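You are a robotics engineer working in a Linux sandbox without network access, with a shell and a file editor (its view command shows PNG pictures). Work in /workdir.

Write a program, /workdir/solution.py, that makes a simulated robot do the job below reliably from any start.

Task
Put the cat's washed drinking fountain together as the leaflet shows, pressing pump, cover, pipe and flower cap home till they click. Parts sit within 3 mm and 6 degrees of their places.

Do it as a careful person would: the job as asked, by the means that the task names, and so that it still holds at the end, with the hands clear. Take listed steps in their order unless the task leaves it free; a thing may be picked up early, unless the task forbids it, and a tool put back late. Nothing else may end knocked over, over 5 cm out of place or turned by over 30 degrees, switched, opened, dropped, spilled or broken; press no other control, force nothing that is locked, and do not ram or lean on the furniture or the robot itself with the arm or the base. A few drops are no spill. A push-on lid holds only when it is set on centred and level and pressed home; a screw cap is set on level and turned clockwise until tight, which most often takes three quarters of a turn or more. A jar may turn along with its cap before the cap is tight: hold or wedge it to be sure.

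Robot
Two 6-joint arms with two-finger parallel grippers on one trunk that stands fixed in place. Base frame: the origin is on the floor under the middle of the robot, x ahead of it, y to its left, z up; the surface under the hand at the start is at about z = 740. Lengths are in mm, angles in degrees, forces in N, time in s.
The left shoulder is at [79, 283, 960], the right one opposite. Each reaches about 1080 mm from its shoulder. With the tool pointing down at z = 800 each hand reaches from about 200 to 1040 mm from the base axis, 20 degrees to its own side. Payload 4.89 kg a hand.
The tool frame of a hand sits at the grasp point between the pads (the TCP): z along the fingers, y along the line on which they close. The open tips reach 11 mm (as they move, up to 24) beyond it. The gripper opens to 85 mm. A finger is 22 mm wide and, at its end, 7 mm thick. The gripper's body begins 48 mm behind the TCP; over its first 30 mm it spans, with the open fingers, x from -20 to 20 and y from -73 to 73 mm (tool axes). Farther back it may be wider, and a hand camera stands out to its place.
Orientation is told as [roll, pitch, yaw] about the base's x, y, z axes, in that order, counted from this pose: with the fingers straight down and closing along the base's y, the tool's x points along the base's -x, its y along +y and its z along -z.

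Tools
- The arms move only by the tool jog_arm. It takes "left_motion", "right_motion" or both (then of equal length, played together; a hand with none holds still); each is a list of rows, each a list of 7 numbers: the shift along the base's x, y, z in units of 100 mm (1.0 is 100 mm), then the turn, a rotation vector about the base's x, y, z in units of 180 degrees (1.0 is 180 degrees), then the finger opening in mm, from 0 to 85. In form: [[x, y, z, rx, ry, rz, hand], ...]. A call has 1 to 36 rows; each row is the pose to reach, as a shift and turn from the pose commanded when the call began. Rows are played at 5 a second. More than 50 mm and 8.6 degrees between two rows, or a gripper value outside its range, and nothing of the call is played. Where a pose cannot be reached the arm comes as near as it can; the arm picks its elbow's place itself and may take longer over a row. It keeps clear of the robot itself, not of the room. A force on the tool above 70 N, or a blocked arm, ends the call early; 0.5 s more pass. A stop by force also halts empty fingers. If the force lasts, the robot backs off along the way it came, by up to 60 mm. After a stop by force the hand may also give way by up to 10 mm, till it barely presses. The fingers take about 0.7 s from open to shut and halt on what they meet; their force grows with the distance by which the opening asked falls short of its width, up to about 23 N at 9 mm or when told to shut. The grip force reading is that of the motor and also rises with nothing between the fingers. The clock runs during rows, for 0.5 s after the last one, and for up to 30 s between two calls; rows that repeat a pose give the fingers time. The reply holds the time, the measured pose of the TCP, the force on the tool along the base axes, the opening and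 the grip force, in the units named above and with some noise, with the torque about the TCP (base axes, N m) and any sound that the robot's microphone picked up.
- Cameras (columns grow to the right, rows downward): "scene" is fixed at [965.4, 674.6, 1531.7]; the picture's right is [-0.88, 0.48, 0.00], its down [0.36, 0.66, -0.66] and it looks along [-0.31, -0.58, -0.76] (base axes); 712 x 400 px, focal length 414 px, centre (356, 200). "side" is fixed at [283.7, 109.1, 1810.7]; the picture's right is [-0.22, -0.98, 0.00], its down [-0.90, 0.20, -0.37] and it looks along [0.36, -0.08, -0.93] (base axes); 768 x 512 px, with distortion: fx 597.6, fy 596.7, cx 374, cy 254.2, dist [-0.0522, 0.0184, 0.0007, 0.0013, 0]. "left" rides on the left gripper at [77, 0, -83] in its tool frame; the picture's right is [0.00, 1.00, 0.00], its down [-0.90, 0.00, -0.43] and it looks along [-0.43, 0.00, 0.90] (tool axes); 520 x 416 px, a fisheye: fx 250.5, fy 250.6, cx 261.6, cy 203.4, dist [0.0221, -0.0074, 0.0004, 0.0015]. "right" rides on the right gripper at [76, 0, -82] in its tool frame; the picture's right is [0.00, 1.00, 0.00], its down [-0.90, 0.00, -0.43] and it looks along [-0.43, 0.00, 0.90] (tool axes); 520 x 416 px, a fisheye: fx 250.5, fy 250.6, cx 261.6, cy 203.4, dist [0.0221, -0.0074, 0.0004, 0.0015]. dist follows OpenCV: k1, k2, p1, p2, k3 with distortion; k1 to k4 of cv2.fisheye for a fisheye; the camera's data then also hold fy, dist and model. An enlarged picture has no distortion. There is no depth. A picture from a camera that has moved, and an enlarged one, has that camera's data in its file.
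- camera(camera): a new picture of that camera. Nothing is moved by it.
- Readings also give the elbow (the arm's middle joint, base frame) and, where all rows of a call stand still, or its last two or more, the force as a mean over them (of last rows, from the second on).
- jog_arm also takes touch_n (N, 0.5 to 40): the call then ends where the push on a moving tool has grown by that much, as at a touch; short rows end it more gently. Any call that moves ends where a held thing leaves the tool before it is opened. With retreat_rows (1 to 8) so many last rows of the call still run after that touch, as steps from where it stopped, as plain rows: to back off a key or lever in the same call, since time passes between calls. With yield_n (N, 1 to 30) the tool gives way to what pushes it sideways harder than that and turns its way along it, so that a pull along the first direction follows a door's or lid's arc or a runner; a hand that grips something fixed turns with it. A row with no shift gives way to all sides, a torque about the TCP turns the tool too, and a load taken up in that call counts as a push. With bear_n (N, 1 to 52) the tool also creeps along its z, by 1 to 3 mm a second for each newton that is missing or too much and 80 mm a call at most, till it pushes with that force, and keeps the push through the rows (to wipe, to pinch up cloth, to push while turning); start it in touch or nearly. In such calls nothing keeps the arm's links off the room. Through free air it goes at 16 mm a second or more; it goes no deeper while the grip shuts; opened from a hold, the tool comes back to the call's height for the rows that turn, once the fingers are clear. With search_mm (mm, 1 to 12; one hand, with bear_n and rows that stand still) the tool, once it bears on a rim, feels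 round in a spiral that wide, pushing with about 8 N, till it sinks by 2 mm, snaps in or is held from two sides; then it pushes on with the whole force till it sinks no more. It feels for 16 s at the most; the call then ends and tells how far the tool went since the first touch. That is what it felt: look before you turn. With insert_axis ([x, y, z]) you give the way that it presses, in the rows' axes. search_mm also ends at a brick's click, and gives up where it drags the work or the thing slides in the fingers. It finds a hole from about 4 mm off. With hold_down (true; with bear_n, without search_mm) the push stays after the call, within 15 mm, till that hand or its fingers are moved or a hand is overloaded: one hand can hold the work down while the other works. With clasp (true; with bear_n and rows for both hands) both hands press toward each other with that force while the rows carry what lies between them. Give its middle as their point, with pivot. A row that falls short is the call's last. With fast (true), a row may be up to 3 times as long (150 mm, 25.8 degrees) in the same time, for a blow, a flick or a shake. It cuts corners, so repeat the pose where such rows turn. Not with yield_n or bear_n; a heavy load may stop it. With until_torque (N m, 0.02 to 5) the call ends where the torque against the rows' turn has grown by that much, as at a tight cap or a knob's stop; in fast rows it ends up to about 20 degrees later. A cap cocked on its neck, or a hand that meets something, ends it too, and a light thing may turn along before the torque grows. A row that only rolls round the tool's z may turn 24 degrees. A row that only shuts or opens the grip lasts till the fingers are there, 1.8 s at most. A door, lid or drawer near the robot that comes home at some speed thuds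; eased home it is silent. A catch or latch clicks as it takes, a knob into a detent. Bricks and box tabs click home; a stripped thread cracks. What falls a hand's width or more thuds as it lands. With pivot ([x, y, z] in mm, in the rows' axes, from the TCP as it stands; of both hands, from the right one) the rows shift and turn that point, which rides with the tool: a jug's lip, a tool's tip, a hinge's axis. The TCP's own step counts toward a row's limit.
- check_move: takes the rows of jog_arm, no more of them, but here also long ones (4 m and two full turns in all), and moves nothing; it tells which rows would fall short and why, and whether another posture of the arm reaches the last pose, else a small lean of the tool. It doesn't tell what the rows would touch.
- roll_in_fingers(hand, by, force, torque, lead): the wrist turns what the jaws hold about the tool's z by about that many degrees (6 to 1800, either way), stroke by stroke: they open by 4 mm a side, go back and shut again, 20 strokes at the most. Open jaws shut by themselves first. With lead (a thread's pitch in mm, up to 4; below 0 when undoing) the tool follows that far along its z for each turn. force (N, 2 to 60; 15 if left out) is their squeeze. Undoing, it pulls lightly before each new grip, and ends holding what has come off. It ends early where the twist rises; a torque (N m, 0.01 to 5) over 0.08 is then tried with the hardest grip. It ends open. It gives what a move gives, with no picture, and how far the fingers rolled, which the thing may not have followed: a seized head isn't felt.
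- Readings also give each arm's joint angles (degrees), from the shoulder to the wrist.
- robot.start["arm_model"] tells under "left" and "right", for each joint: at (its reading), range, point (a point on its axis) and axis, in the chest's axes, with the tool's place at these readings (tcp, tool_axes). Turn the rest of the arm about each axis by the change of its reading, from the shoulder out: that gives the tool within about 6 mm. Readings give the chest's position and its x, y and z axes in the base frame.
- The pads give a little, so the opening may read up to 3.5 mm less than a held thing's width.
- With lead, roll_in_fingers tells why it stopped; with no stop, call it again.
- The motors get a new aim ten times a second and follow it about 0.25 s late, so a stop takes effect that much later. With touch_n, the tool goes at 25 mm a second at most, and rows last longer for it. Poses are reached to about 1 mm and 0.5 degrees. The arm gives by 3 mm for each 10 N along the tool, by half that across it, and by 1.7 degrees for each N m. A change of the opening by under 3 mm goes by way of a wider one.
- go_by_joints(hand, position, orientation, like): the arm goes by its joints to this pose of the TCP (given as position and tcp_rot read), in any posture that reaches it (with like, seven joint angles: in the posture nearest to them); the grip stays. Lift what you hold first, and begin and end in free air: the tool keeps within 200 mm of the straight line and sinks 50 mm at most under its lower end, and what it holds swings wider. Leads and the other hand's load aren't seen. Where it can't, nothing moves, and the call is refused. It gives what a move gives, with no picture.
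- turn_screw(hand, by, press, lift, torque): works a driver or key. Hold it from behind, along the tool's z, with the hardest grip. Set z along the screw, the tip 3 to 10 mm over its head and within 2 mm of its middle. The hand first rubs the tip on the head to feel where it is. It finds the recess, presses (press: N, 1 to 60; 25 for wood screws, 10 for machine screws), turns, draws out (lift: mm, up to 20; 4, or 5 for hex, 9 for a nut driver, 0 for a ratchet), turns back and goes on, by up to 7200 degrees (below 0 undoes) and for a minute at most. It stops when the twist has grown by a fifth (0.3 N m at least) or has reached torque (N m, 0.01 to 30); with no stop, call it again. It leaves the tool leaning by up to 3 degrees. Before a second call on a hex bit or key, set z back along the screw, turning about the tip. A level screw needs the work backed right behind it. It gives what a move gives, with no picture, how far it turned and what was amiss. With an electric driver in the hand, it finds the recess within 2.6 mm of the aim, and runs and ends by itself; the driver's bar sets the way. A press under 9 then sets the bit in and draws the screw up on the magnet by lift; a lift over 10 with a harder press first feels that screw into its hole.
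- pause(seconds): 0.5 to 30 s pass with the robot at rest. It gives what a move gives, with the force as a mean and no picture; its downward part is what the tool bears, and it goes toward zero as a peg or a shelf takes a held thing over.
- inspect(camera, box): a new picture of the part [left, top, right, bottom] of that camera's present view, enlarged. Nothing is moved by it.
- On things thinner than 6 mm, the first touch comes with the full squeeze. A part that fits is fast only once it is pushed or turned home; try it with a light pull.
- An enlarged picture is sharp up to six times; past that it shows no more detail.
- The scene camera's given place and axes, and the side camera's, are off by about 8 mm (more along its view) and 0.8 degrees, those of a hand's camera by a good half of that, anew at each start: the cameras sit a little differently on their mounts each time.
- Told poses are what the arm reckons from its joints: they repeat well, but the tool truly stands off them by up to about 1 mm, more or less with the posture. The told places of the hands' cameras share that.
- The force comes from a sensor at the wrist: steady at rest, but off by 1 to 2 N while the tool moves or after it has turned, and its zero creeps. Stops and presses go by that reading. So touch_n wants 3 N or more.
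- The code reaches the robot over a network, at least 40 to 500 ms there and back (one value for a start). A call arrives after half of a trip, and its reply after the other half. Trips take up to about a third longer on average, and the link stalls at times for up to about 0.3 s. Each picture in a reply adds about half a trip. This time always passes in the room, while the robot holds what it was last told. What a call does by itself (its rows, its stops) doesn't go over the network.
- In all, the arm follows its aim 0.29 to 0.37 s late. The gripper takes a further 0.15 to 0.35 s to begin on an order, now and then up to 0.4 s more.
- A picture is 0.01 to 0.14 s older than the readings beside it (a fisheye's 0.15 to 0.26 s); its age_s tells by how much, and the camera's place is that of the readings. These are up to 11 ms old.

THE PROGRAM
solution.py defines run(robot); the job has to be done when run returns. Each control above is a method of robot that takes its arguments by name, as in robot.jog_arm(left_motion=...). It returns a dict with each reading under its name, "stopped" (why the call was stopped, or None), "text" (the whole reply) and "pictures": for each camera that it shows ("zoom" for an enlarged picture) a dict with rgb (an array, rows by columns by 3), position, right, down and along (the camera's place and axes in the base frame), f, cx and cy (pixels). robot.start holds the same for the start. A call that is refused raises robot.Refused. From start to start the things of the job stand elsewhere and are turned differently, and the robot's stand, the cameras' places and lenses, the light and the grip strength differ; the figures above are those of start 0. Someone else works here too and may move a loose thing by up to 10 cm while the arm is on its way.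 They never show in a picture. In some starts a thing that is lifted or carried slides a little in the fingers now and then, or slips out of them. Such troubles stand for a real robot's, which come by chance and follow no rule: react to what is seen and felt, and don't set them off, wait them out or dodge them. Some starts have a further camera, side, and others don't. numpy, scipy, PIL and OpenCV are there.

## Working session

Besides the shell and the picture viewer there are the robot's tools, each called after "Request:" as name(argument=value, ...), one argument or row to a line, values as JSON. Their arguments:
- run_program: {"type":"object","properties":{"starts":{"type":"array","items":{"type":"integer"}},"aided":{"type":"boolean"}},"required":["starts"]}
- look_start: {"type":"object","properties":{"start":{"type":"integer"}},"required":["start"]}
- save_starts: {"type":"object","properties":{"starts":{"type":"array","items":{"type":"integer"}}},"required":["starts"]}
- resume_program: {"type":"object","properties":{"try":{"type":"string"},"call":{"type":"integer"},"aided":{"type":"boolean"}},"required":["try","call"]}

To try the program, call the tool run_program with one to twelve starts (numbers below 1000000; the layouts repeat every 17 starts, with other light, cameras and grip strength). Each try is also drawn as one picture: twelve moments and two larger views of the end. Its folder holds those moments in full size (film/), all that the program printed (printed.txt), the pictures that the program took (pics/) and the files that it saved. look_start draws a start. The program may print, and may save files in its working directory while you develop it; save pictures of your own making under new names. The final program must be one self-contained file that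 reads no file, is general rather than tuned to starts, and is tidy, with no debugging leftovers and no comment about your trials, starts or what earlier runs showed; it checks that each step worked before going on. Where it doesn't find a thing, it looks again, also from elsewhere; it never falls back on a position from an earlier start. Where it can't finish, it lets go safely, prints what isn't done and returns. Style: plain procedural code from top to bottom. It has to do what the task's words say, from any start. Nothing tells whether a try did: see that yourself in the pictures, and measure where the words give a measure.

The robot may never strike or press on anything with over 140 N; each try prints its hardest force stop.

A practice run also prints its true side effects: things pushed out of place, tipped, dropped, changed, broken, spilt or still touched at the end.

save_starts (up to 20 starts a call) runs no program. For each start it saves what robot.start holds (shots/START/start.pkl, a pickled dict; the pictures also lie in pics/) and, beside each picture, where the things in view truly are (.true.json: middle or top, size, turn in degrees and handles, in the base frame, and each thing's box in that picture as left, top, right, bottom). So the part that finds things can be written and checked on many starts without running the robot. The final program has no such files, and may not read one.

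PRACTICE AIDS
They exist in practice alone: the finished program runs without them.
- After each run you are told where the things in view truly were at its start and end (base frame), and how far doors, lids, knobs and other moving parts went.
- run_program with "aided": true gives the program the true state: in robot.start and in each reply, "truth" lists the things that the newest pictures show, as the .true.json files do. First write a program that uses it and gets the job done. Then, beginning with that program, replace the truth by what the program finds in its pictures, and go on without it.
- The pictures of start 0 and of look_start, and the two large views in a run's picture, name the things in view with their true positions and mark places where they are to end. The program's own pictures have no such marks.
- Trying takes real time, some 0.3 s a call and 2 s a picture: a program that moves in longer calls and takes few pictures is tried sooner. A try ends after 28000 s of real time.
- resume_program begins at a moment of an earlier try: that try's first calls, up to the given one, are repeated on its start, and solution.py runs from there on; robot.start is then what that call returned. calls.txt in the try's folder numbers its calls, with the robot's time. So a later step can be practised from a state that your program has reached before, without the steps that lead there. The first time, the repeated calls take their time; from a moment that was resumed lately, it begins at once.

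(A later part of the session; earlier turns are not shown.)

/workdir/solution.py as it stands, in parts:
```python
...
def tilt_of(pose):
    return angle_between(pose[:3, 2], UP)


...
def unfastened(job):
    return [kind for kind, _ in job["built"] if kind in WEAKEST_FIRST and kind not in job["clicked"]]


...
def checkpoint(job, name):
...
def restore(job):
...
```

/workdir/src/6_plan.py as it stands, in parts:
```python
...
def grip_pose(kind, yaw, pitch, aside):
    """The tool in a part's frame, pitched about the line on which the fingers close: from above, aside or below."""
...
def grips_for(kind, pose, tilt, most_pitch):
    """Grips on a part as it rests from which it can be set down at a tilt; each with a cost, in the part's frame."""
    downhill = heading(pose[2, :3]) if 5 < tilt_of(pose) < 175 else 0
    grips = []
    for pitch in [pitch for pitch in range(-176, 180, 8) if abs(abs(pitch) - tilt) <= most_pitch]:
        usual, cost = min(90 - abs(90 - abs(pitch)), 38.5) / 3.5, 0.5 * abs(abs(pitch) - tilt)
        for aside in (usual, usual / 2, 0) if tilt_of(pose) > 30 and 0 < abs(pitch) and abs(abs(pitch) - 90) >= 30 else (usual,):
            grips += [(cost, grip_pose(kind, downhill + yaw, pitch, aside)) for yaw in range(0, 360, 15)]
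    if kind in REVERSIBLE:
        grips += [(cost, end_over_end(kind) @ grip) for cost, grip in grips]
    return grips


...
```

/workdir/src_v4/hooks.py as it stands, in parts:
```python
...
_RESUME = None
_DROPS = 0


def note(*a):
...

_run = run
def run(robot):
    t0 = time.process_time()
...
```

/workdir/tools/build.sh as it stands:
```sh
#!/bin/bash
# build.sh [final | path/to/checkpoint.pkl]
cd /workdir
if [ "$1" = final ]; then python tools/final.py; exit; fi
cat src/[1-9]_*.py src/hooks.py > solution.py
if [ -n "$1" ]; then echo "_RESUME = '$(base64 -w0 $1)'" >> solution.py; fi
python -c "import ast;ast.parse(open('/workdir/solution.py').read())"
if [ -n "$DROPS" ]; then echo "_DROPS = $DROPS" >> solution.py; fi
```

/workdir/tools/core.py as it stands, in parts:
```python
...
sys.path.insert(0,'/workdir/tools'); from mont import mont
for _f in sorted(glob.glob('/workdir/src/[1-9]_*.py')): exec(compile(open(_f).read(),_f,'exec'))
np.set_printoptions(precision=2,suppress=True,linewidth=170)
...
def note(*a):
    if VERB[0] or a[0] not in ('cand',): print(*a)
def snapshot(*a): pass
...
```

```bash
cd /workdir; sed -n 291,560p src/7_work.py
```

```text
    note('aside', kind, setting[:3, 3], seat is not None and round(tilt_of(seat)), 'lean', round(angle_between(-setting[:3, 2], UP)))  #DBG
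    travel(job, hand, shifted(setting, 25 * UP))
    for _ in range(2):
        if feel_along(job, hand, -UP, 30, 1.5, 6):
            break
    if seat is not None and tilt_of(seat) < 5:
        job["loose"].append((kind, seat))
    else:
        job["astray"] = True
    let_go(job)


# ---------------------------------------------------------------- putting a part in

# The part that it goes onto, and heights of its foot over the board: where the two meet, where it is
# let go and where it is home. Motor and cover are pushed till they click. A side force of little over
# 1 N on the top of the pipe pops the cover off, so the last parts are let go early and slide home.
SEATS = {"motor": ("bowl", 9.8, 0, 6), "impeller": ("motor", 32, 16.5, 14), "cover": ("motor", 32, 22, 28),
         "sleeve": ("cover", 44, 12, 10), "pipe": ("cover", 55, 48, 44), "tray": ("pipe", 128, 53.5, 52),
         "pod": ("tray", 60, 56.5, 55), "lid": ("pipe", 128, 67.5, 66), "collar": ("pipe", 128, 126, 92),
         "ring": ("pipe", 128, 126, 106), "cap": ("pipe", 128, 126, 121)}
LIGHT_TOUCH, FIRM_TOUCH = 1.25, 4.0
PRESSES = (1.5, 3.5, 5.5, 7.5, 9.5, 12)
IN_FINGERS = (4, 1, 4, 2, 8, 5)


def pockets(job):
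    return [carry(built(job, "tray"), toward(angle) * POCKET_RADIUS) for angle in (90, 210, 330)]


def seats_for(job, kind):
    """The poses in which the next part of a kind may be let go."""
    base = shifted(built(job, "bowl"), max(SEATS[kind][2:]) * UP)
    places = [base]
    if kind == "pod":
        places = [frame(np.r_[pocket[:2], base[2, 3]]) for pocket in pockets(job)]
        places = [place for place in places if not overlaps([p for p in job["built"] if p[0] == "pod"], kind, place)]
    return [seat for place in places for seat in spun(place, SHAPES[kind]["period"] if kind in KEYED else 15)]


def setting_for(tool, held, kind, seat):
    """The tool pose nearest to the given one that has the held part on the seat."""
    axes = (tool @ held)[:3, :3]
    axes = turn(swing(axes[:, 2], seat[:3, 2])) @ axes
    if kind in KEYED:
        axes = axes @ turn([0, 0, wrap(heading(axes.T @ seat[:3, 0]), SHAPES[kind]["period"])])
    return frame(seat[:3, 3], axes) @ inverse(held)


def sighting_pose(job, setting):
    """A pose near the way down from which the camera sees past the held part to its mate."""
    hand, kind, held = job["hand"], job["load"], job["held"]
    arm, mate = job["arms"][hand], SEATS[kind][0]
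    top = max(carry(pose, SHAPES[name]["skin"])[:, 2].max() for name, pose in all_but(job))
    above = shifted(setting, (top + 14 + 12 * job["misses"] - (setting @ held)[2, 3]) * UP)
    options = [(-1, above)]
    for distance in np.array([0.5, 1, 1.3]) * (SHAPES[kind]["radius"] + 28):
        for tool in (shifted(above, distance * toward(angle)) for angle in range(0, 360, 30)):
            if crowding(job, hand, tool, (GRIPS[kind][0],), NO_POINTS, NO_POINTS) + strain(arm, tool) < np.inf \
                    and carry(inverse(job["board"]), tool[:3, 3])[1] + SHAPES[kind]["radius"] < 185:
                view = {"picture": arm["lens"], "camera": tool @ arm["mount"], "tool": tool, "opening": GRIPS[kind][0]}
                of_mate, of_bowl = (shown_edges(view, name, built(job, name), [(kind, tool @ held)], 3)[3]
                                    for name in (mate, "bowl"))
                options.append((min(of_mate, 0.95) + 0.5 * of_bowl - distance / 500, tool))
    return max(options, key=lambda option: option[0])[1]


def mouth_for(job, kind, seat):
    """The seat, centred on the mate's mouth as that was last seen, and at the board's height."""
    mouths = pockets(job) if kind == "pod" else [built(job, SEATS[kind][0])[:3, 3]]
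    mouth = min(mouths, key=lambda point: np.linalg.norm(point - seat[:3, 3]))
    return frame(np.r_[mouth[:2], built(job, "bowl")[2, 3]], seat[:3, :3])


def line_up(job, goal, top):
    """Brings the held part straight down from a height to a pose; looks that it hasn't slid in the fingers."""
    hand, kind = job["hand"], job["load"]
    for _ in range(5):
        slide(job, hand, max(top - (tool_of(job, hand) @ job["held"])[2, 3], 0), 10)
        setting = setting_for(tool_of(job, hand), job["held"], kind, goal)
        settle(job, hand, shifted(setting, (top - goal[2, 3]) * UP), job["held"][:3, 3])
        slide(job, hand, goal[2, 3] - (tool_of(job, hand) @ job["held"])[2, 3] + 6)
        look_in_hand(job)
        part = tool_of(job, hand) @ job["held"]
        note('lined up', kind, part[:3, 3] - goal[:3, 3], round(tilt_of(part), 1))  #DBG
        if np.linalg.norm((part - goal)[:2, 3]) < 0.75 and tilt_of(part) < 1.5:
            return slide(job, hand, (goal - part)[2, 3])
    raise RuntimeError(f"the {kind} doesn't stay still in the fingers")


def thread_on(job, mouth):
    """Feels the held part over its mate; where it catches, it tries again a little toward the side force."""
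    hand, kind = job["hand"], job["load"]
    mate, entry, release, home = SEATS[kind]
    top, start = (tool_of(job, hand) @ job["held"])[2, 3], entry + RUN_UP
    steps = round(start - (release if entry - release < 11 else entry - 4))
    force, side_force = (2.5, LIGHT_TOUCH) if mate == "pipe" else (10 if release < home else 6, FIRM_TOUCH)
    for _ in range(3):
        line_up(job, shifted(mouth, start * UP), top)
        done, push = ease_down(job, hand, steps, force, side_force)
        if kind in job["clicked"] or start - done < home + 1.5 or (done == steps and push[2] < force):
            return start - done
        ease_up(job, hand, done - 2)
        # A press makes the arm give way outward, which shows as a side force of its own.
        outward = toward(posture(job["arms"][hand], tool_of(job, hand))[0])
        aside = push * [1, 1, 0] + (0.08 if mate == "pipe" else 0.28) * push[2] * outward
        foot = (tool_of(job, hand) @ job["held"])[:3, 3]
        mouth = frame(np.r_[foot[:2], mouth[2, 3]] + 0.8 * unit(aside), mouth[:3, :3])
        note('nudge', aside)  #DBG
    raise RuntimeError(f"the {kind} doesn't go in")


def put_in(job):
    """Sets the held part in its place."""
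    hand, kind = job["hand"], job["load"]
    mate, _, release, home = SEATS[kind]
    seats, roll = seats_for(job, kind), posture(job["arms"][hand], tool_of(job, hand))[1]
    _, setting, seat = best_setting(job, hand, kind, inverse(job["held"]), seats, roll,
                                    skin_of(all_but(job), seats[0][:3, 3]))
    if setting is None:
        return set_aside(job)
    travel(job, hand, sighting_pose(job, setting))
    if sight_fountain(job, hand, mate, [(kind, tool_of(job, hand) @ job["held"])]) >= 6:
        return None
    mouth, job["pushed"] = mouth_for(job, kind, seat), kind
    height = thread_on(job, mouth)
    if height > max(release, home) + 2:
        run_down(job, hand, height - release)
    note('down', kind, (tool_of(job, hand) @ job['held'])[:3, 3] - mouth[:3, 3] - home * UP)  #DBG
    part = tool_of(job, hand) @ job["held"]
    job["astray"] = True
    let_go(job)
    check_placed(job, kind, standing(mouth[:3, 3] + home * UP, part), max(part[2, 3] - mouth[2, 3] - home, 0))
    job["astray"] = False
    checkpoint(job, kind)  #DBG


def check_placed(job, kind, home, drop):
    """Looks that a part is home, if need be from other sides; a part that isn't counts as loose again."""
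    hand, fits = job["hand"], []
    guesses = [shifted(home, rise * UP) for rise in np.arange(0, drop + 7, 3)]
    for yaw in (None, 60, -60):
        if yaw:
            travel(job, hand, vantage(job["arms"][hand], middle_of(kind, home), 270, yaw))
        view = look_at(job, hand, middle_of(kind, home), span_of(kind) + 12 + drop / 2)
        fits.append(best_fit(view, kind, guesses, 5, (1, 1, 2, 2, 2, 5), job["built"]))
        score, pose = fits[-1]
        spin = wrap(heading(pose[:3, 0]) - heading(job["board"][:3, 0]), SHAPES[kind]["period"]) if kind in KEYED else 0
        note('placed', kind, round(score, 2), pose[:3, 3] - home[:3, 3], round(tilt_of(pose), 1), round(spin, 1))  #DBG
        snapshot(view, [(kind, pose)], f'placed {kind} {score:.2f}')  #DBG
        if score > 0.33 and np.linalg.norm(pose[:3, 3] - home[:3, 3]) < 2.7 and max(tilt_of(pose), abs(spin)) < 4.5:
            job["built"].append((kind, home))
            return
    if kind in job["clicked"]:
        job["built"].append((kind, home))
        return
    score, pose = max(fits, key=lambda fit: fit[0])
    if score > 0.4:
        job["loose"].append((kind, pose))
        job["astray"] = False
    raise RuntimeError(f"the {kind} isn't in its place")


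def press_home(job, kind):
    """Presses a built part with the fingertips and lets it go, each time a little harder, till it clicks."""
    hand, tool, opening = plan_press(job, kind)
    before, slack = built(job, kind), unfastened(job)
    job["arms"][hand]["opening"] = 85.0
    travel(job, hand, raised(tool))
    if sight_fountain(job, hand, kind) >= 6:
        return
    tool = shifted(tool, built(job, kind)[:3, 3] - before[:3, 3])
    set_fingers(job, hand, opening, 4)
    settle(job, hand, raised(tool), [0, 0, tip_reach(opening)])
    slide(job, hand, (tool - tool_of(job, hand))[2, 3] + RUN_UP)
    job["pushed"] = kind
    for force in PRESSES:
        done, _ = ease_down(job, hand, RUN_UP + 12, force, LIGHT_TOUCH if kind in ("pipe", "cap") else FIRM_TOUCH)
        ease_up(job, hand, done)
        if unfastened(job) != slack:
            break
    slide(job, hand, (raised(tool) - tool_of(job, hand))[2, 3], 8)
    set_fingers(job, hand, 85)
    checkpoint(job, 'pressed_' + kind)  #DBG
    if kind not in job["clicked"]:
        raise RuntimeError(f"the {kind} didn't click")


# ---------------------------------------------------------------- the job

def unfastened(job):
    return [kind for kind, _ in job["built"] if kind in WEAKEST_FIRST and kind not in job["clicked"]]


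def still_to_do(job):
    return [f"press the {kind} home" for kind in unfastened(job)] \
        + [f"put in the {kind}" for kind in ORDER[max(len(job["built"]) - 1, 0):]]


def back_off(job):
    """After a setback: lifts the hand clear, with the part if it still has it."""
    hand = job["hand"]
    job["misses"] += 1
    if job["load"] and holds(job, hand, job["load"]):
        move(job, hand, raised(tool_of(job, hand)), pace=10)
    else:
        job["astray"] |= bool(job["load"])
        let_go(job)
    job["stumbled"] = False


def next_step(job):
    """Does the one thing that is next."""
    slack, placed = unfastened(job), len(job["built"]) - 1
    if job["stumbled"]:
        back_off(job)
    elif not job["built"]:
        take_bearings(job)
    elif job["load"]:
        (set_aside if slack or job["misses"] > 2 else put_in)(job)
    elif job["astray"]:
        survey(job)
    elif slack and (placed <= ORDER.index("tray") or slack[0] == "cap"):
        press_home(job, slack[0])
    elif slack:
        on_top = [part for part in job["loose"] if np.linalg.norm((part[1] - built(job, "bowl"))[:2, 3]) < 85]
        kind, pose = (job["built"] + on_top)[-1]
        take(job, kind, choose_grip(job, kind, [pose], []))
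    else:
        kind = ORDER[placed]
        poses = [pose for name, pose in job["loose"] if name == kind]
        if not poses:
            job["astray"] = True
            raise RuntimeError(f"the {kind} wasn't found")
        take(job, kind, choose_grip(job, kind, poses, seats_for(job, kind)))


def run(robot):
    job = {"robot": robot, "reply": robot.start, "arms": {hand: new_arm(robot.start, hand) for hand in HANDS},
           "built": [], "loose": [], "pegs": [], "clicked": set(), "pushed": None, "hand": HANDS[0], "load": None,
           "last seen": None, "failed grasps": [], "astray": True, "stumbled": False,
           "misses": 0, "surveys": 0, "setbacks": 0}
    restore(job)  #DBG
    for _ in range(150):
        if not still_to_do(job) or job["setbacks"] > 11 or ("cap" in job["clicked"] and unfastened(job)):
            break
        try:
            next_step(job)
        except (RuntimeError, robot.Refused) as trouble:
            print("Setback:", trouble)
            note('SETBACK', trouble)  #DBG
            job.update(stumbled=True, setbacks=job["setbacks"] + 1)
            checkpoint(job, 'setback')  #DBG
    try:
        if job["stumbled"]:
            back_off(job)
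        if job["load"]:
            set_aside(job)
        for hand in HANDS:
            park(job, hand)
    except (RuntimeError, robot.Refused) as trouble:
        print("The hands couldn't be taken clear:", trouble)
    print("Not done: " + ", ".join(still_to_do(job)) if still_to_do(job) else "The fountain is put together.")
```

```bash
cd /workdir; cat > tools/final.py <<'EOF'
import ast, glob, re
text = "".join(open(p).read() for p in sorted(glob.glob('/workdir/src/[1-9]_*.py')))
lines = [l for l in text.split("\n") if not l.rstrip().endswith("#DBG")]
text = "\n".join(lines).rstrip() + "\n"
text = re.sub(r"\n{4,}", "\n\n\n", text)
text = re.sub(r"([^\n])\n\n(# -{20,})", r"\1\n\n\n\2", text)
ast.parse(text)
for word in ("note(", "snapshot(", "checkpoint(", "restore(", "trace_", "DBG", "open(", "pickle", "truth"):
    assert word not in text, word
open('/workdir/solution.py', 'w').write(text)
print(len(text.split("\n")), "lines, longest", max(map(len, text.split("\n"))))
EOF
tools/build.sh final; python -m pyflakes solution.py 2>&1 | head; cat tools/t14.py; cat tools/core.py
```

```text
1808 lines, longest 129
python3.13: No module named pyflakes
from core import *
# offline planner test on all layouts, from the truth
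def truth_job(s):
    st=pickle.load(open(f'/workdir/shots/{s}/start.pkl','rb')); T=truth_of(s)
    b=[t for t in T if t['kind']=='board'][0]; board=frame(np.r_[b['centre'][:2],752],turn([0,0,b['yaw']]))
    job={'arms':{h:new_arm(st,h) for h in HANDS},'board':board,'hand':'right','pegs':[],'misses':0,'failed grasps':[]}
    x,y,_=BOARD_SIZE/2
    job['rim']=carry(board, trace([(x, y, 0), (-x, y, 0), (-x, -y, 0), (x, -y, 0), (x, y, 0)], 4.0)[:, :3])
    bowl=[t for t in T if t['kind']=='bowl'][0]; job['built']=[('bowl',frame(np.r_[bowl['centre'][:2],752],board[:3,:3]))]
    job['loose']=[]
    for t in T:
        k=t['kind']
        if k in('board','bowl','leaflet'): continue
        c=np.array(t['centre']); bb=beyond_board(board,c); ax=int(bb.argmax()); out=board[:3,ax]*np.sign(carry(inverse(board),c)[ax])
        R=turn(t['tilt']*np.cross(UP,out))@turn([0,0,t['yaw']])
        p=c-R[:,2]*SHAPES[k]['height']/2
        if t['tilt']: p[2]=740-(SHAPES[k]['edges'][:,:3]@R[2]).min()+(0 if k!='collar' else 0)
        else: p[2]=t['foot_top_z'][0]
        if k=='collar' and t['tilt']: p[2]=c[2]-6
        job['loose'].append((k,frame(p,R)))
    return job
def simulate(job,out):
    for kind in ORDER[len(job['built'])-1:]:
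      for rep in range(3):
        poses=[p for n,p in job['loose'] if n==kind]; seats=seats_for(job,kind)
        try: plan=choose_grip(job,kind,poses,seats)
        except RuntimeError: out.append(f'{kind}:NONE'); job['loose']=[q for q in job['loose'] if q[1] is not poses[0]]; job['built'].append((kind,seats[0])); break
        job['loose']=[q for q in job['loose'] if q[1] is not plan['seen']]
        h=job['hand']=plan['hand']; held=inverse(plan['grasp'])@plan['pose']; job.update(load=kind,held=held)
        if kind=='pipe': job['pegs']=[('peg',plan['pose'])]
        c,setting,seat=best_setting(job,h,kind,inverse(held),seats,0,skin_of(all_but(job),seats[0][:3,3]))
        txt=f"{kind}:{h[0]}{plan['cost']:.0f} l{angle_between(-plan['grasp'][:3,2],UP):.0f} p{angle_between(-held[:3,2],UP):.0f}"
        if setting is None: out.append(txt+' ASIDE'); job['loose'].append((kind,next(rests_for(job,kind))[0][0])); continue
        sp=sighting_pose(job,setting); t1=time.time(); st=carrying_pose(job,plan['grasp']); R=low_road(job,st,sp)
        if os.environ.get('ROAD'): print(kind,f'{time.time()-t1:.2f}s',' '.join(f"{(r@held)[2,3]-752:.0f}"+('' if reaches(job['arms'][h],r) else '!') for r in R))
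        if not txt.endswith('l0 p0'): out.append(txt)
        seat=seat.copy(); seat[2,3]=752+SEATS[kind][3]; job['built'].append((kind,seat))
        for k in {'motor':['motor'],'cover':['cover'],'pipe':['pipe','cover'],'cap':['cap']}.get(kind,[]):
            try: hh,t,o=plan_press(job,k)
            except RuntimeError: out.append(f'PRESS {k} NONE')
        break
if __name__=='__main__':
  for s in map(int,sys.argv[1].split(',')):
    job=truth_job(s); t0=time.time(); out=[]; simulate(job,out)
    print(s,f'{time.time()-t0:.0f}s',' | '.join(out),flush=True)
import glob,sys,pickle,json,time,os
sys.path.insert(0,'/workdir/tools'); from mont import mont
for _f in sorted(glob.glob('/workdir/src/[1-9]_*.py')): exec(compile(open(_f).read(),_f,'exec'))
np.set_printoptions(precision=2,suppress=True,linewidth=170)
def overlay(view,items,sc=1,im=None,text=''):
    im=view['picture']['rgb'][:,:,::-1].copy()
    if sc!=1: im=cv2.resize(im,None,fx=sc,fy=sc,interpolation=cv2.INTER_CUBIC)
    for kind,pose in items:
        for u in shown_edges(view,kind,pose,every=2)[1]: cv2.circle(im,(int((u[0]*sc-.5)*16),int((u[1]*sc-.5)*16)),12,(0,0,255),-1,cv2.LINE_AA,4)
    cv2.putText(im,text,(4,18),0,0.55,(0,0,0),3); cv2.putText(im,text,(4,18),0,0.55,(0,255,255),1)
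    return im
NAMES={'pump motor':'motor','pump impeller':'impeller','pump cover':'cover','foam sleeve':'sleeve','riser pipe':'pipe','filter tray':'tray','carbon filter pod':'pod','fountain lid':'lid','leaf collar':'collar','petal ring':'ring','flower cap':'cap','fountain bowl':'bowl','fountain parts board':'board','cat fountain leaflet':'leaflet'}
def truth_of(s):
    T={}
    for g in glob.glob(f'/workdir/shots/{s%17}/pics/*.true.json'):
        for t in json.load(open(g))['things']: T[(t['name'],tuple(t['centre']))]=dict(t,kind=NAMES.get(t['name'],t['name']))
    return list(T.values())
VERB=[False]
def note(*a):
    if VERB[0] or a[0] not in ('cand',): print(*a)
def snapshot(*a): pass
def load_shot(f):
    v,items,text=pickle.load(open(f,'rb')); p=dict(v['picture']); p['rgb']=cv2.imdecode(p['rgb'],1)
    return dict(new_view(p,v['camera'],v['tool'],v['opening']),aim=v['aim']),items,text
```

```bash
cd /workdir/tools; (python t14.py 0,1,2,3,4,5,6,7,8 > /tmp/a.txt 2>&1 &) ; python t14.py 9,10,11,12,13,14,15,16 > /tmp/b.txt 2>&1; sleep 15; cat /tmp/a.txt /tmp/b.txt; awk 'length>120' ../solution.py
```

```text
0 18s cover:l22 l28 p8 | pod:l20 l20 p0 | collar:l17 l9 p16
1 20s motor:l22 l17 p8 | cover:r25 l28 p0 | tray:r15 l8 p8 | pod:l34 l21 p24 | pod:l25 l32 p32 ASIDE | cap:l27 l33 p8
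2 18s pod:l19 l8 p8 | pod:l31 l24 p24
3 13s pod:l29 l16 p40 | collar:l10 l14 p0
4 12s cover:l25 l17 p8 | tray:r15 l8 p8 | pod:r24 l8 p8 | pod:l39 l24 p24 | collar:l20 l13 p16
5 15s tray:r15 l8 p8 | pod:r22 l8 p8 | pod:l34 l15 p24 | pod:l22 l24 p24 ASIDE | collar:l34 l24 p24
6 13s sleeve:r6 l23 p0 | tray:r12 l8 p8 | pod:r18 l22 p0 | pod:r25 l8 p8 | pod:l33 l16 p16
7 15s impeller:l30 l44 p32 ASIDE | cover:r53 l32 p32 | pod:r26 l16 p16 | collar:r25 l24 p24
0 cover wall 0 0 : NONE 27s
0 cover wall 90 0 : NONE 24s
0 cover wall 90 90 : NONE 19s
9 15s impeller:l28 l8 p8 | pod:l25 l9 p16 | pod:l33 l32 p32 ASIDE
10 17s pod:l20 l8 p8 | collar:l26 l22 p24
11 18s motor:l21 l32 p0 | tray:l20 l16 p16 | pod:l20 l21 p0 | collar:l28 l24 p24
12 17s pod:r22 l31 p0 | pod:r24 l8 p8 | pod:l33 l24 p24 | collar:l22 l16 p16
13 11s motor:l22 l8 p8 | cover:l24 l14 p8 | tray:r17 l8 p8 | pod:l45 l32 p32 | collar:l19 l6 p16 | cap:r23 l35 p8
14 14s motor:l24 l19 p0 | cover:l25 l18 p8 | pod:l24 l8 p8 | pod:r37 l24 p24 | collar:l27 l24 p24 | ring:r14 l8 p8
15 14s pod:l18 l18 p0 | pod:r29 l16 p16 | ring:l11 l8 p8
16 11s motor:l26 l26 p0 | tray:r30 l24 p24 | pod:r19 l8 p8 | pod:l35 l34 p40 | collar:l26 l17 p24
        for aside in (usual, usual / 2, 0) if tilt_of(pose) > 30 and 0 < abs(pitch) and abs(abs(pitch) - 90) >= 30 else (usual,):
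```

```bash
cd /workdir/runs; for s in 0 1 12 15; do echo == $s; grep -n -E "DROP|SETBACK|checkpoint" 042_start$s/log.txt | head -14; ls 042_start$s | grep ck_ | tr '\n' ' '; done
```

```text
== 0
24:[36 58s] checkpoint survey
34:[52 118s] DROP motor carry [731. -55. 849.] None
36:[52 124s] SETBACK the left arm was stopped: the held thing left the tool
37:[52 124s] checkpoint setback
54:[71 145s] checkpoint survey
64:[87 223s] SETBACK the motor wasn't found
65:[87 223s] checkpoint setback
81:[106 246s] checkpoint survey
92:[122 314s] SETBACK the motor wasn't found
93:[122 314s] checkpoint setback
109:[141 336s] checkpoint survey
119:[159 417s] SETBACK the motor wasn't found
120:[159 417s] checkpoint setback
137:[178 438s] checkpoint survey
ck_106_survey.pkl ck_122_setback.pkl ck_141_survey.pkl ck_159_setback.pkl ck_178_survey.pkl ck_195_setback.pkl ck_214_survey.pkl ck_230_setback.pkl ck_249_survey.pkl ck_266_setback.pkl ck_285_survey.pkl ck_301_setback.pkl ck_320_survey.pkl ck_336_setback.pkl ck_355_survey.pkl ck_36_survey.pkl ck_372_setback.pkl ck_391_survey.pkl ck_408_setback.pkl ck_427_survey.pkl ck_443_setback.pkl ck_462_survey.pkl ck_479_setback.pkl ck_52_setback.pkl ck_71_survey.pkl ck_87_setback.pkl == 1
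25:[36 61s] checkpoint survey
30:[40 98s] SETBACK the motor isn't where it was
31:[40 98s] checkpoint setback
48:[59 121s] checkpoint survey
58:[79 211s] SETBACK the motor wasn't found
59:[79 211s] checkpoint setback
76:[98 235s] checkpoint survey
87:[115 314s] SETBACK the motor wasn't found
88:[115 314s] checkpoint setback
105:[134 337s] checkpoint survey
116:[151 416s] SETBACK the motor wasn't found
117:[151 416s] checkpoint setback
134:[170 438s] checkpoint survey
145:[187 525s] SETBACK the motor wasn't found
ck_115_setback.pkl ck_134_survey.pkl ck_151_setback.pkl ck_170_survey.pkl ck_187_setback.pkl ck_206_survey.pkl ck_223_setback.pkl ck_242_survey.pkl ck_259_setback.pkl ck_278_survey.pkl ck_297_setback.pkl ck_316_survey.pkl ck_333_setback.pkl ck_352_survey.pkl ck_369_setback.pkl ck_36_survey.pkl ck_388_survey.pkl ck_405_setback.pkl ck_40_setback.pkl ck_424_survey.pkl ck_443_setback.pkl ck_59_survey.pkl ck_79_setback.pkl ck_98_survey.pkl == 12
25:[36 53s] checkpoint survey
42:[71 136s] checkpoint motor
61:[110 193s] checkpoint impeller
68:[122 208s] DROP cover carry [ 737. -221.  850.] None
70:[122 214s] SETBACK the right arm was stopped: the held thing left the tool
71:[122 214s] checkpoint setback
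84:[141 232s] checkpoint survey
95:[158 301s] SETBACK the cover wasn't found
96:[158 301s] checkpoint setback
109:[177 321s] checkpoint survey
119:[195 385s] SETBACK the cover wasn't found
120:[195 385s] checkpoint setback
133:[214 403s] checkpoint survey
144:[233 479s] SETBACK the cover wasn't found
ck_110_impeller.pkl ck_122_setback.pkl ck_141_survey.pkl ck_158_setback.pkl ck_177_survey.pkl ck_195_setback.pkl ck_214_survey.pkl ck_233_setback.pkl ck_252_survey.pkl ck_272_setback.pkl ck_291_survey.pkl ck_310_setback.pkl ck_329_survey.pkl ck_348_setback.pkl ck_367_survey.pkl ck_36_survey.pkl ck_384_setback.pkl ck_403_survey.pkl ck_421_setback.pkl ck_440_survey.pkl ck_459_setback.pkl ck_478_survey.pkl ck_497_setback.pkl ck_516_survey.pkl ck_533_setback.pkl ck_552_survey.pkl ck_569_setback.pkl ck_71_motor.pkl == 15
24:[36 57s] checkpoint survey
31:[48 124s] SETBACK the right arm fell short of its pose
32:[48 124s] checkpoint setback
47:[67 144s] checkpoint survey
63:[98 248s] DROP motor carry [692.  29. 839.] None
65:[98 253s] SETBACK the right arm was stopped: the held thing left the tool
66:[98 253s] checkpoint setback
82:[117 272s] checkpoint survey
89:[128 313s] SETBACK the left arm was stopped: stopped in row 11 (left hand): the held thing left the tool; the commanded pose is now the measured one
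90:[128 313s] checkpoint setback
104:[147 334s] checkpoint survey
114:[164 414s] SETBACK the motor wasn't found
115:[164 414s] checkpoint setback
129:[183 435s] checkpoint survey
ck_117_survey.pkl ck_128_setback.pkl ck_147_survey.pkl ck_164_setback.pkl ck_183_survey.pkl ck_201_setback.pkl ck_220_survey.pkl ck_238_setback.pkl ck_257_survey.pkl ck_275_setback.pkl ck_294_survey.pkl ck_313_setback.pkl ck_332_survey.pkl ck_350_setback.pkl ck_369_survey.pkl ck_36_survey.pkl ck_388_setback.pkl ck_407_survey.pkl ck_425_setback.pkl ck_444_survey.pkl ck_462_setback.pkl ck_481_survey.pkl ck_48_setback.pkl ck_500_setback.pkl ck_67_survey.pkl ck_98_setback.pkl 
```

```bash
cd /workdir; ps aux | grep -E "python" | grep -v grep | awk '{print $2,$10,$11,$12,$13,$14}'; sed -n 24,34p runs/042_start15/log.txt; sed -n 44,52p runs/042_start15/calls.txt | cut -c1-300
```

```text
[36 57s] checkpoint survey
[36 57s]   truth fountain bowl [648.0, -90.0, 788.0] [752.0, 824.0] tilt 0 yaw -135.0 bowl [648.0, -90.0, 788.0]
[36 57s] cand cover 90 [(0.49, 637.0, -88.0, 786.0, 25), (0.47, 637.0, -90.0, 785.0, 25), (0.46, 637.0, -90.0, 784.0, 25), (0.46, 502.0, -17.0, 767.0, 5), (0.45, 163.0, -282.0, 748.0, 105), (0.45, 636.0, -90.0, 787.0, 24)]
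[41 100s] cand cover 2 [(0.37, 643.0, -83.0, 781.0, 26), (0.36, 645.0, -86.0, 778.0, 18), (0.3, 647.0, -103.0, 809.0, 16), (0.29, 646.0, -105.0, 814.0, 19), (0.29, 643.0, -84.0, 778.0, 13), (0.29, 646.0, -98.0, 797.0, 15)]
[41 100s] hunt cover [637. -88. 786.] 0.15 [645.76 -86.84 767.22] 14
[45 113s] cand cover 2 [(0.64, 501.0, -17.0, 766.0, 0), (0.63, 501.0, -17.0, 766.0, 0), (0.63, 501.0, -17.0, 766.0, 0), (0.58, 501.0, -17.0, 766.0, 0), (0.58, 501.0, -17.0, 766.0, 0), (0.38, 501.0, -15.0, 759.0, 6)]
[45 113s] hunt cover [502. -17. 767.] 0.39 [501.12 -17.07 765.56] 2
[48 124s] SETBACK the right arm fell short of its pose
[48 124s] checkpoint setback
[48 124s]   truth carbon filter pod [471.0, 52.0, 754.0] [739.0, 768.0] tilt 18 yaw 131.0 bowl []
[48 124s]   truth pump motor [694.0, 123.0, 765.0] [752.0, 778.0] tilt 0 yaw -135.0 bowl []
44 113.4 s jog_arm
45 113.6 s inspect
46 121.7 s jog_arm
47 122.9 s jog_arm
48 124.0 s jog_arm
49 125.8 s jog_arm
50 127.0 s jog_arm
51 128.5 s jog_arm
52 132.7 s jog_arm
```

```bash
cd /workdir; sed -n 1,23p runs/042_start15/log.txt | cut -c1-220; sed -n 34,66p runs/042_start15/log.txt | cut -c1-220; ls runs/042_start15 | grep -v -E "^s[0-9]|^ck_"; grep -c "fell short" runs/04[12]_start*/log.txt
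```

```text
[3 7s] bowl view 0.63
[5 12s] bowl view 0.63
[7 15s] bowl view 0.66
[9 19s] bowl view 0.61
[9 19s] calibrated left [-3.27  1.43 -1.08] [ 0.21  0.17 -0.07] [647.82 -89.51 752.41] 0.6
[12 28s] bowl view 0.62
[14 32s] bowl view 0.55
[16 35s] bowl view 0.6
[18 39s] bowl view 0.57
[18 39s] calibrated right [ 3.15 -1.61 -0.02] [ 0.18  0.26 -0.35] [648.11 -89.44 752.64] 0.55
[20 44s] board 0.5280421 [612.11 -53.44 752.64] -135.0
[36 57s] found tray 0.79 [804.  40. 763.] 0
[36 57s] found lid 0.63 [ 504. -237.  767.] 0
[36 57s] found collar 0.86 [789. 238. 758.] 1
[36 57s] found ring 0.83 [ 401. -371.  758.] 0
[36 57s] found pod 0.73 [471.  52. 755.] 18
[36 57s] found pod 0.69 [846. 324. 748.] 1
[36 57s] found pipe 0.68 [ 362. -154.  796.] 0
[36 57s] found cap 0.67 [592.  66. 760.] 1
[36 57s] found pod 0.65 [ 250. -231.  762.] 1
[36 57s] found motor 0.64 [694. 124. 766.] 0
[36 57s] found sleeve 0.54 [394. -77. 767.] 1
[36 57s] found impeller 0.53 [542.  84. 767.] 1
[48 124s]   truth pump motor [694.0, 123.0, 765.0] [752.0, 778.0] tilt 0 yaw -135.0 bowl []
[67 144s] found tray 0.75 [804.  40. 763.] 0
[67 144s] found lid 0.71 [ 505. -236.  767.] 0
[67 144s] found collar 0.83 [789. 238. 758.] 1
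[67 144s] found ring 0.83 [ 401. -370.  758.] 0
[67 144s] found pod 0.72 [471.  52. 755.] 19
[67 144s] found cap 0.71 [592.  66. 760.] 1
[67 144s] found pod 0.7 [845. 324. 748.] 0
[67 144s] found pod 0.67 [ 250. -232.  762.] 1
[67 144s] found motor 0.63 [694. 123. 765.] 1
[67 144s] found sleeve 0.57 [395. -76. 768.] 0
[67 144s] found impeller 0.54 [542.  85. 766.] 1
[67 144s] found pipe 0.48 [ 360. -157.  795.] 1
[67 144s] checkpoint survey
[67 144s]   truth fountain bowl [648.0, -90.0, 788.0] [752.0, 824.0] tilt 0 yaw -135.0 bowl [648.0, -90.0, 788.0]
[67 144s] cand cover 89 [(0.59, 412.0, -461.0, 756.0, 85), (0.57, 408.0, -474.0, 762.0, 98), (0.57, 414.0, -479.0, 757.0, 98), (0.49, 822.0, 298.0, 804.0, 0), (0.46, 350.0, -162.0, 810.0, 90), (0.45, 247.0, -248.0, 807.0
[72 187s] cand cover 2 [(0.46, 405.0, -423.0, 761.0, 78), (0.46, 411.0, -428.0, 763.0, 79), (0.45, 409.0, -427.0, 762.0, 79), (0.45, 405.0, -471.0, 755.0, 108), (0.44, 411.0, -428.0, 762.0, 79), (0.39, 396.0, -463.0, 780
[72 187s] hunt cover [ 412. -461.  756.] 0.1 [ 405.97 -423.36  761.33] 79
[77 201s] cand cover 2 [(0.37, 816.0, 313.0, 716.0, 97), (0.32, 842.0, 314.0, 785.0, 24), (0.28, 840.0, 289.0, 715.0, 97), (0.27, 841.0, 277.0, 738.0, 83), (0.26, 844.0, 313.0, 783.0, 36), (0.25, 819.0, 294.0, 715.0, 83)
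[77 201s] hunt cover [822. 298. 804.] 0.09 [844.95 293.02 734.19] 90
[82 216s] cand cover 2 [(0.29, 357.0, -161.0, 830.0, 90), (0.26, 329.0, -169.0, 870.0, 108), (0.24, 365.0, -148.0, 812.0, 89), (0.24, 337.0, -144.0, 822.0, 72), (0.23, 367.0, -157.0, 813.0, 96), (0.22, 365.0, -150.0, 801
[82 216s] hunt cover [ 350. -162.  810.] 0.13 [ 349.17 -144.3   833.35] 98
[86 229s] cand cover 2 [(0.44, 248.0, -245.0, 810.0, 3), (0.4, 268.0, -267.0, 789.0, 98), (0.39, 273.0, -286.0, 794.0, 84), (0.37, 259.0, -273.0, 793.0, 82), (0.29, 248.0, -247.0, 805.0, 33), (0.29, 248.0, -246.0, 804.0,
[86 229s] hunt cover [ 247. -248.  807.] 0.13 [ 224.15 -252.26  814.48] 86
[86 229s] plan motor right 8.8 lean 1 pitch 0 53.9
[88 235s] loose motor 0.77 [694.33 123.16 751.96] 0.0
[90 238s] loose motor 0.75 [694.01 123.54 752.  ] 0.1
[93 245s] gripped motor 40.0 25.9 miss [ 0.01  0.27 -0.14]
[96 248s] held motor 0.74 [ 0.64  0.23 30.4 ] moved [0.45 0.61 0.31] [ 0.11 -0.18 -0.  ]
[98 248s] DROP motor carry [692.  29. 839.] None
[98 253s]    jog {} F [-0.4, 0.2, -0.1] w 0.0 z 869.3 {'stopped': 'the held thing left the tool'}
[98 253s] SETBACK the right arm was stopped: the held thing left the tool
[98 253s] checkpoint setback
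calls.txt
film
film.png
log.txt
pics
printed.txt
solution.py
runs/041_start10/log.txt:0
runs/041_start14/log.txt:0
runs/041_start3/log.txt:0
runs/041_start4/log.txt:0
runs/041_start6/log.txt:0
runs/041_start7/log.txt:0
runs/041_start8/log.txt:0
runs/041_start9/log.txt:0
runs/042_start0/log.txt:0
runs/042_start1/log.txt:0
runs/042_start11/log.txt:0
runs/042_start12/log.txt:0
runs/042_start13/log.txt:0
runs/042_start15/log.txt:1
runs/042_start16/log.txt:0
runs/042_start2/log.txt:0
runs/042_start5/log.txt:0
```

```bash
cd /workdir/tools; python t14.py 8
```

```text
8 11s tray:l27 l16 p16 | pod:l19 l8 p8 | collar:l22 l18 p24
```

```bash
cd /workdir; python - <<'EOF'
import re
p='src/6_plan.py'; s=open(p).read()
old=s[s.index('        usual, cost = min(90 - abs'):s.index('            grips += [(cost, grip_pose(kind, downhill')]
new='''        usual, cost = min(90 - abs(90 - abs(pitch)), 38.5) / 3.5, 0.5 * abs(abs(pitch) - tilt)
        by_corner = tilt_of(pose) > 30 and pitch != 0 and abs(abs(pitch) - 90) >= 30
        for aside in (usual, usual / 2, 0) if by_corner else (usual,):
'''
s=s.replace(old,new); open(p,'w').write(s)
p='src/hooks.py'; s=open(p).read()
s=s.replace("_DROPS = 0\n","_DROPS = 0\n_STOP = 99\n")
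s=s.replace("_run = run\n","""_still_to_do = still_to_do
def still_to_do(job):
    return _still_to_do(job) if len(job['built']) - 1 < _STOP or unfastened(job) else []


_run = run
""")
open(p,'w').write(s)
EOF
cat >> tools/build.sh <<'EOF'
if [ -n "$STOP" ]; then echo "_STOP = $STOP" >> solution.py; fi
EOF
cat > tools/patch_ck.py <<'EOF'
import pickle,sys,numpy as np
k=pickle.load(open(sys.argv[1],'rb')); k['last seen']=np.array(eval(sys.argv[2]),float); k['setbacks']=1
pickle.dump(k,open('/tmp/ck.pkl','wb')); print([n for n,_ in k['built']],[n for n,_ in k['loose']],k['load'],k['stumbled'],k['astray'])
EOF
sed -n 25,34p runs/042_start1/log.txt | cut -c1-200
```

```text
[36 61s] checkpoint survey
[36 61s]   truth fountain bowl [719.0, -161.0, 788.0] [752.0, 824.0] tilt 0 yaw -135.0 bowl [719.0, -161.0, 788.0]
[36 61s] plan motor left 21.8 lean 22 pitch 0 53.9
[38 95s] loose motor 0.86 [853.25 277.17 747.64] 22.1
[40 98s] loose motor 0.08 [872.08 272.97 752.1 ] 0.0
[40 98s] SETBACK the motor isn't where it was
[40 98s] checkpoint setback
[40 98s]   truth carbon filter pod [910.0, 214.0, 758.0] [739.0, 777.0] tilt 31 yaw -48.0 bowl []
[40 98s]   truth pump motor [950.0, 338.0, 753.0] [740.0, 766.0] tilt 180 yaw -63.0 bowl []
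[40 98s]   truth pump cover [434.0, -137.0, 761.0] [737.0, 785.0] tilt 28 yaw 67.0 bowl []
```

```bash
cd /workdir; python tools/patch_ck.py runs/042_start1/ck_40_setback.pkl "[853,277,765]"; STOP=1 tools/build.sh /tmp/ck.pkl
```

```text
['bowl'] ['tray', 'lid', 'ring', 'collar', 'cap', 'pod', 'pipe', 'pod', 'pod', 'sleeve', 'impeller', 'cover'] None True True
```

Request:
resume_program(
  try="042_start1",
  call=40,
  aided=true,
)

```text
start 1: the program ran to its end; ended at 423 s after 115 calls; force stops 0; side effects: none; picture: runs/044_start1/film.png
truly, at the start (base frame, mm): pump impeller middle [666.0, 35.0, 765.0], turned 16.0 degrees; foam sleeve middle [590.0, -3.0, 767.0], turned -16.0 degrees; filter tray middle [861.0, -19.0, 761.0], turned -135.0 degrees; carbon filter pod middle [1010.0, 163.0, 747.0], turned 126.0 degrees; carbon filter pod middle [910.0, 214.0, 758.0], turned -48.0 degrees; carbon filter pod middle [389.0, -205.0, 759.0], turned 43.0 degrees; fountain lid middle [590.0, -303.0, 765.0], turned -40.0 degrees; leaf collar middle [713.0, 129.0, 759.0], turned 78.0 degrees; petal ring middle [412.0, -376.0, 759.0], turned -114.0 degrees; pump motor middle [854.0, 282.0, 759.0], turned -20.0 degrees; pump cover middle [434.0, -137.0, 761.0], turned 67.0 degrees; riser pipe middle [433.0, -225.0, 794.0], turned -135.0 degrees; flower cap middle [769.0, 195.0, 754.0], turned 151.0 degrees; fountain bowl middle [719.0, -161.0, 788.0], turned -135.0 degrees; fountain parts board middle [682.0, -124.0, 754.0], turned -135.0 degrees; cat fountain leaflet middle [936.0, -294.0, 873.0], turned -136.0 degrees
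truly, at the end (base frame, mm): pump impeller middle [666.0, 35.0, 765.0], turned 16.0 degrees; foam sleeve middle [590.0, -3.0, 767.0], turned -16.0 degrees; filter tray middle [861.0, -19.0, 761.0], turned -135.0 degrees; carbon filter pod middle [1010.0, 163.0, 747.0], turned 126.0 degrees; carbon filter pod middle [910.0, 214.0, 758.0], turned -48.0 degrees; carbon filter pod middle [389.0, -205.0, 759.0], turned 43.0 degrees; fountain lid middle [590.0, -303.0, 765.0], turned -40.0 degrees; leaf collar middle [713.0, 129.0, 759.0], turned 78.0 degrees; petal ring middle [412.0, -376.0, 759.0], turned -114.0 degrees; pump motor middle [719.0, -160.0, 771.0], turned -7.0 degrees; pump cover middle [434.0, -137.0, 761.0], turned 67.0 degrees; riser pipe middle [433.0, -225.0, 794.0], turned -135.0 degrees; flower cap middle [769.0, 195.0, 754.0], turned 151.0 degrees
The fountain is put together.
sim 422.4 cpu 147 calls 113
```

```bash
cd /workdir; grep -v -E "truth|found" runs/044_start1/log.txt | cut -c1-230
```

```text
[19 122s] checkpoint survey
[19 122s] cand motor 80 [(0.74, 948.0, 336.0, 756.0, 179), (0.64, 950.0, 337.0, 756.0, 96), (0.6, 858.0, 30.0, 799.0, 158), (0.55, 875.0, -37.0, 802.0, 152), (0.51, 878.0, -37.0, 800.0, 149), (0.51, 807.0, -21.0, 800.0, 147)]
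[24 165s] cand motor 2 [(0.66, 950.0, 338.0, 753.0, 180), (0.66, 950.0, 338.0, 753.0, 180), (0.66, 950.0, 338.0, 753.0, 180), (0.64, 950.0, 339.0, 753.0, 180), (0.63, 950.0, 339.0, 753.0, 180), (0.62, 950.0, 339.0, 753.0, 180)]
[24 165s] hunt motor [948. 336. 756.] [(0.62, 950.0, 338.0, 754.0, 180), (0.62, 950.0, 338.0, 754.0, 180), (0.61, 950.0, 338.0, 754.0, 180), (0.61, 950.0, 338.0, 754.0, 180)]
[24 165s] plan motor left 34.3 lean 60 pitch 120 53.9
[26 176s] loose motor 0.66 [950.55 338.   765.82] 179.8
[28 179s] loose motor 0.63 [950.63 337.75 766.26] 179.4
[31 188s] gripped motor 40.1 21.5 miss [0.08 0.18 0.26]
[34 191s] held motor 0.72 [ 9.91  0.11 16.32] moved [-0.7   0.01 -0.13] [-0.04 -0.14 -0.07]
[34 191s] aside motor [ 564.24 -135.93  791.63] 90 lean 30
[36 204s]    jog {'touch_n': 6} F [0.4, 0.2, 0.8] w 40.1 z 791.0 {'stopped': 'stopped in row 22 (left hand): the force on the tool changed by as muc'}
[55 230s] checkpoint survey
[55 230s] cand motor 82 [(0.57, 713.0, -155.0, 779.0, 166), (0.57, 865.0, 46.0, 795.0, 150), (0.57, 796.0, -35.0, 796.0, 150), (0.56, 713.0, -153.0, 782.0, 155), (0.56, 713.0, -155.0, 780.0, 162), (0.55, 712.0, -155.0, 778.0, 162)
[59 270s] cand motor 2 [(0.51, 719.0, -156.0, 772.0, 156), (0.51, 719.0, -156.0, 772.0, 156), (0.5, 718.0, -174.0, 808.0, 168), (0.5, 718.0, -157.0, 755.0, 176), (0.49, 718.0, -157.0, 770.0, 159), (0.49, 718.0, -157.0, 769.0, 159)
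[59 270s] hunt motor [ 713. -155.  779.] [(0.31, 719.0, -160.0, 762.0, 154), (0.3, 719.0, -158.0, 760.0, 153), (0.3, 719.0, -161.0, 763.0, 153), (0.28, 720.0, -162.0, 761.0, 156)]
[63 287s] cand motor 58 [(0.7, 570.0, -126.0, 768.0, 91), (0.69, 570.0, -126.0, 768.0, 91), (0.69, 570.0, -126.0, 768.0, 91), (0.69, 570.0, -126.0, 768.0, 91), (0.66, 569.0, -124.0, 770.0, 90), (0.65, 569.0, -124.0, 770.0, 90)]
[63 287s] hunt motor [ 562. -136.  763.] [(0.57, 569.0, -125.0, 772.0, 90), (0.57, 569.0, -125.0, 772.0, 90), (0.56, 569.0, -125.0, 772.0, 90), (0.56, 569.0, -125.0, 772.0, 90)]
[63 287s] plan motor left 43.6 lean 44 pitch 48 53.9
[66 325s] loose motor 0.73 [ 561.26 -135.55  771.82] 89.8
[68 328s] loose motor 0.74 [ 560.86 -135.72  771.7 ] 89.8
[71 336s] gripped motor 40.1 21.5 miss [-0.37  0.38  0.44]
[74 340s] held motor 0.83 [11.83  0.02 33.63] moved [-0.02  0.51  0.08] [ 0.14  0.61 -0.16]
[74 340s] aside motor [ 553.44 -118.44  783.77] 0 lean 49
[76 351s]    jog {'touch_n': 6} F [0.4, -0.5, 0.7] w 40.1 z 783.0 {'stopped': 'stopped in row 23 (left hand): the force on the tool changed by as muc'}
[79 358s] plan motor left 16.4 lean 0 pitch 0 53.9
[81 361s] loose motor 0.71 [ 569.34 -124.34  752.61] 0.0
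[83 365s] loose motor 0.7 [ 569.46 -123.96  752.06] 0.0
[86 373s] gripped motor 39.4 21.5 miss [ 0.16 -0.15  0.21]
[89 376s] held motor 0.77 [ 0.1   0.09 30.39] moved [ 0.02  0.04 -0.24] [ 0.05 -0.19  0.  ]
[91 380s] sight bowl 0.59 [-0.85  0.15  0.19] [ 719.02 -160.06  752.92]
[93 384s] settle [ 0.31  0.17 -0.  ] [0.15 0.14] [-0.02 -0.3  -0.  ]
[94 386s] settle [-0.09 -0.23 -0.  ] [-0.05 -0.26] [-0.02 -0.3  -0.  ]
[96 391s] held motor 0.78 [ 0.16  0.08 30.37] moved [ 0.05 -0.01 -0.03] [-0.01  0.07 -0.  ]
[96 391s] lined up motor [ 0.24 -0.05  5.82] 0.4
[108 410s]    jog {} F [-0.9, -0.7, 3.2] w 39.4 z 788.9 {'heard': 'snap'}
[108 410s] ease motor 1:0.0/0.0/0.0@0.0,0.1,0.2 2:0.1/-0.1/-0.0@-0.0,-0.1,0.1 3:0.1/-0.0/0.0@0.0,0.1,-0.2 4:0.1/-0.0/0.1@0.1,0.0,-0.5 5:0.1/0.0/0.1@0.1,0.0,0.6 6:0.0/-0.0/0.1@0.3,-0.1,0.2 7:0.1/-0.2/-0.0@0.1,-0.4,-0.1 8:0.3/-0.3/0
[108 410s] down motor [ 0.19 -0.37 -0.38]
[112 417s] placed motor 0.83 [ 0.16 -0.16 -0.04] 0.3 0
[112 417s] checkpoint motor
```

```bash
cd /workdir; sed -n 34,44p runs/042_start0/log.txt | cut -c1-160; python tools/patch_ck.py runs/042_start0/ck_52_setback.pkl "[731,-55,849]"; STOP=1 tools/build.sh /tmp/ck.pkl
```

```text
[52 118s] DROP motor carry [731. -55. 849.] None
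[52 124s]    jog {} F [-0.1, 0.3, -0.1] w 0.0 z 880.4 {'stopped': 'the held thing left the tool'}
[52 124s] SETBACK the left arm was stopped: the held thing left the tool
[52 124s] checkpoint setback
[52 124s]   truth carbon filter pod [677.0, 252.0, 755.0] [739.0, 770.0] tilt 20 yaw 39.0 bowl [684.0, -55.0, 788.0]
[52 124s]   truth leaf collar [916.0, 287.0, 756.0] [737.0, 775.0] tilt 18 yaw 65.0 bowl [684.0, -55.0, 788.0]
[52 124s]   truth pump motor [705.0, -32.0, 774.0] [756.0, 792.0] tilt 169 yaw 20.0 bowl [684.0, -55.0, 788.0]
[52 124s]   truth pump cover [536.0, 102.0, 762.0] [739.0, 786.0] tilt 35 yaw 146.0 bowl [684.0, -55.0, 788.0]
[71 145s] found lid 0.76 [ 541. -202.  766.] 0
[71 145s] found tray 0.65 [858.  93. 763.] 0
[71 145s] found ring 0.89 [ 400. -277.  758.] 0
['bowl'] ['lid', 'tray', 'ring', 'collar', 'pipe', 'cap', 'pod', 'pod', 'sleeve', 'pod', 'cover', 'impeller'] motor True False
```

Request:
resume_program(
  try="042_start0",
  call=52,
  aided=true,
)

```text
start 0: the program ran to its end; ended at 391 s after 113 calls; force stops 0; side effects: none; picture: runs/045_start0/film.png
truly, at the start (base frame, mm): pump impeller middle [651.0, 184.0, 765.0], turned 81.0 degrees; foam sleeve middle [440.0, -43.0, 767.0], turned -100.0 degrees; filter tray middle [858.0, 95.0, 761.0], turned 159.0 degrees; carbon filter pod middle [677.0, 252.0, 755.0], turned 39.0 degrees; carbon filter pod middle [839.0, 392.0, 747.0], turned -130.0 degrees; carbon filter pod middle [325.0, -157.0, 759.0], turned 143.0 degrees; fountain lid middle [541.0, -202.0, 765.0], turned -135.0 degrees; leaf collar middle [916.0, 287.0, 756.0], turned 65.0 degrees; petal ring middle [399.0, -277.0, 759.0], turned -99.0 degrees; pump motor middle [711.0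, 162.0, 765.0], turned -83.0 degrees; pump cover middle [536.0, 102.0, 762.0], turned 146.0 degrees; riser pipe middle [398.0, -119.0, 794.0], turned -135.0 degrees; flower cap middle [618.0, 130.0, 760.0], turned 47.0 degrees; fountain bowl middle [684.0, -55.0, 788.0], turned -135.0 degrees; fountain parts board middle [647.0, -18.0, 754.0], turned -135.0 degrees
truly, at the end (base frame, mm): pump impeller middle [651.0, 184.0, 765.0], turned 81.0 degrees; foam sleeve middle [440.0, -43.0, 767.0], turned -100.0 degrees; filter tray middle [858.0, 95.0, 761.0], turned 159.0 degrees; carbon filter pod middle [677.0, 252.0, 755.0], turned 39.0 degrees; carbon filter pod middle [839.0, 392.0, 747.0], turned -130.0 degrees; carbon filter pod middle [325.0, -157.0, 759.0], turned 143.0 degrees; fountain lid middle [541.0, -202.0, 765.0], turned -135.0 degrees; leaf collar middle [916.0, 287.0, 756.0], turned 65.0 degrees; petal ring middle [399.0, -277.0, 759.0], turned -99.0 degrees; pump motor middle [684.0, -55.0, 771.0], turned 31.0 degrees; pump cover middle [536.0, 102.0, 762.0], turned 146.0 degrees; riser pipe middle [398.0, -119.0, 794.0], turned -135.0 degrees; flower cap middle [618.0, 130.0, 760.0], turned 47.0 degrees
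The fountain is put together.
sim 391.3 cpu 80 calls 111
```

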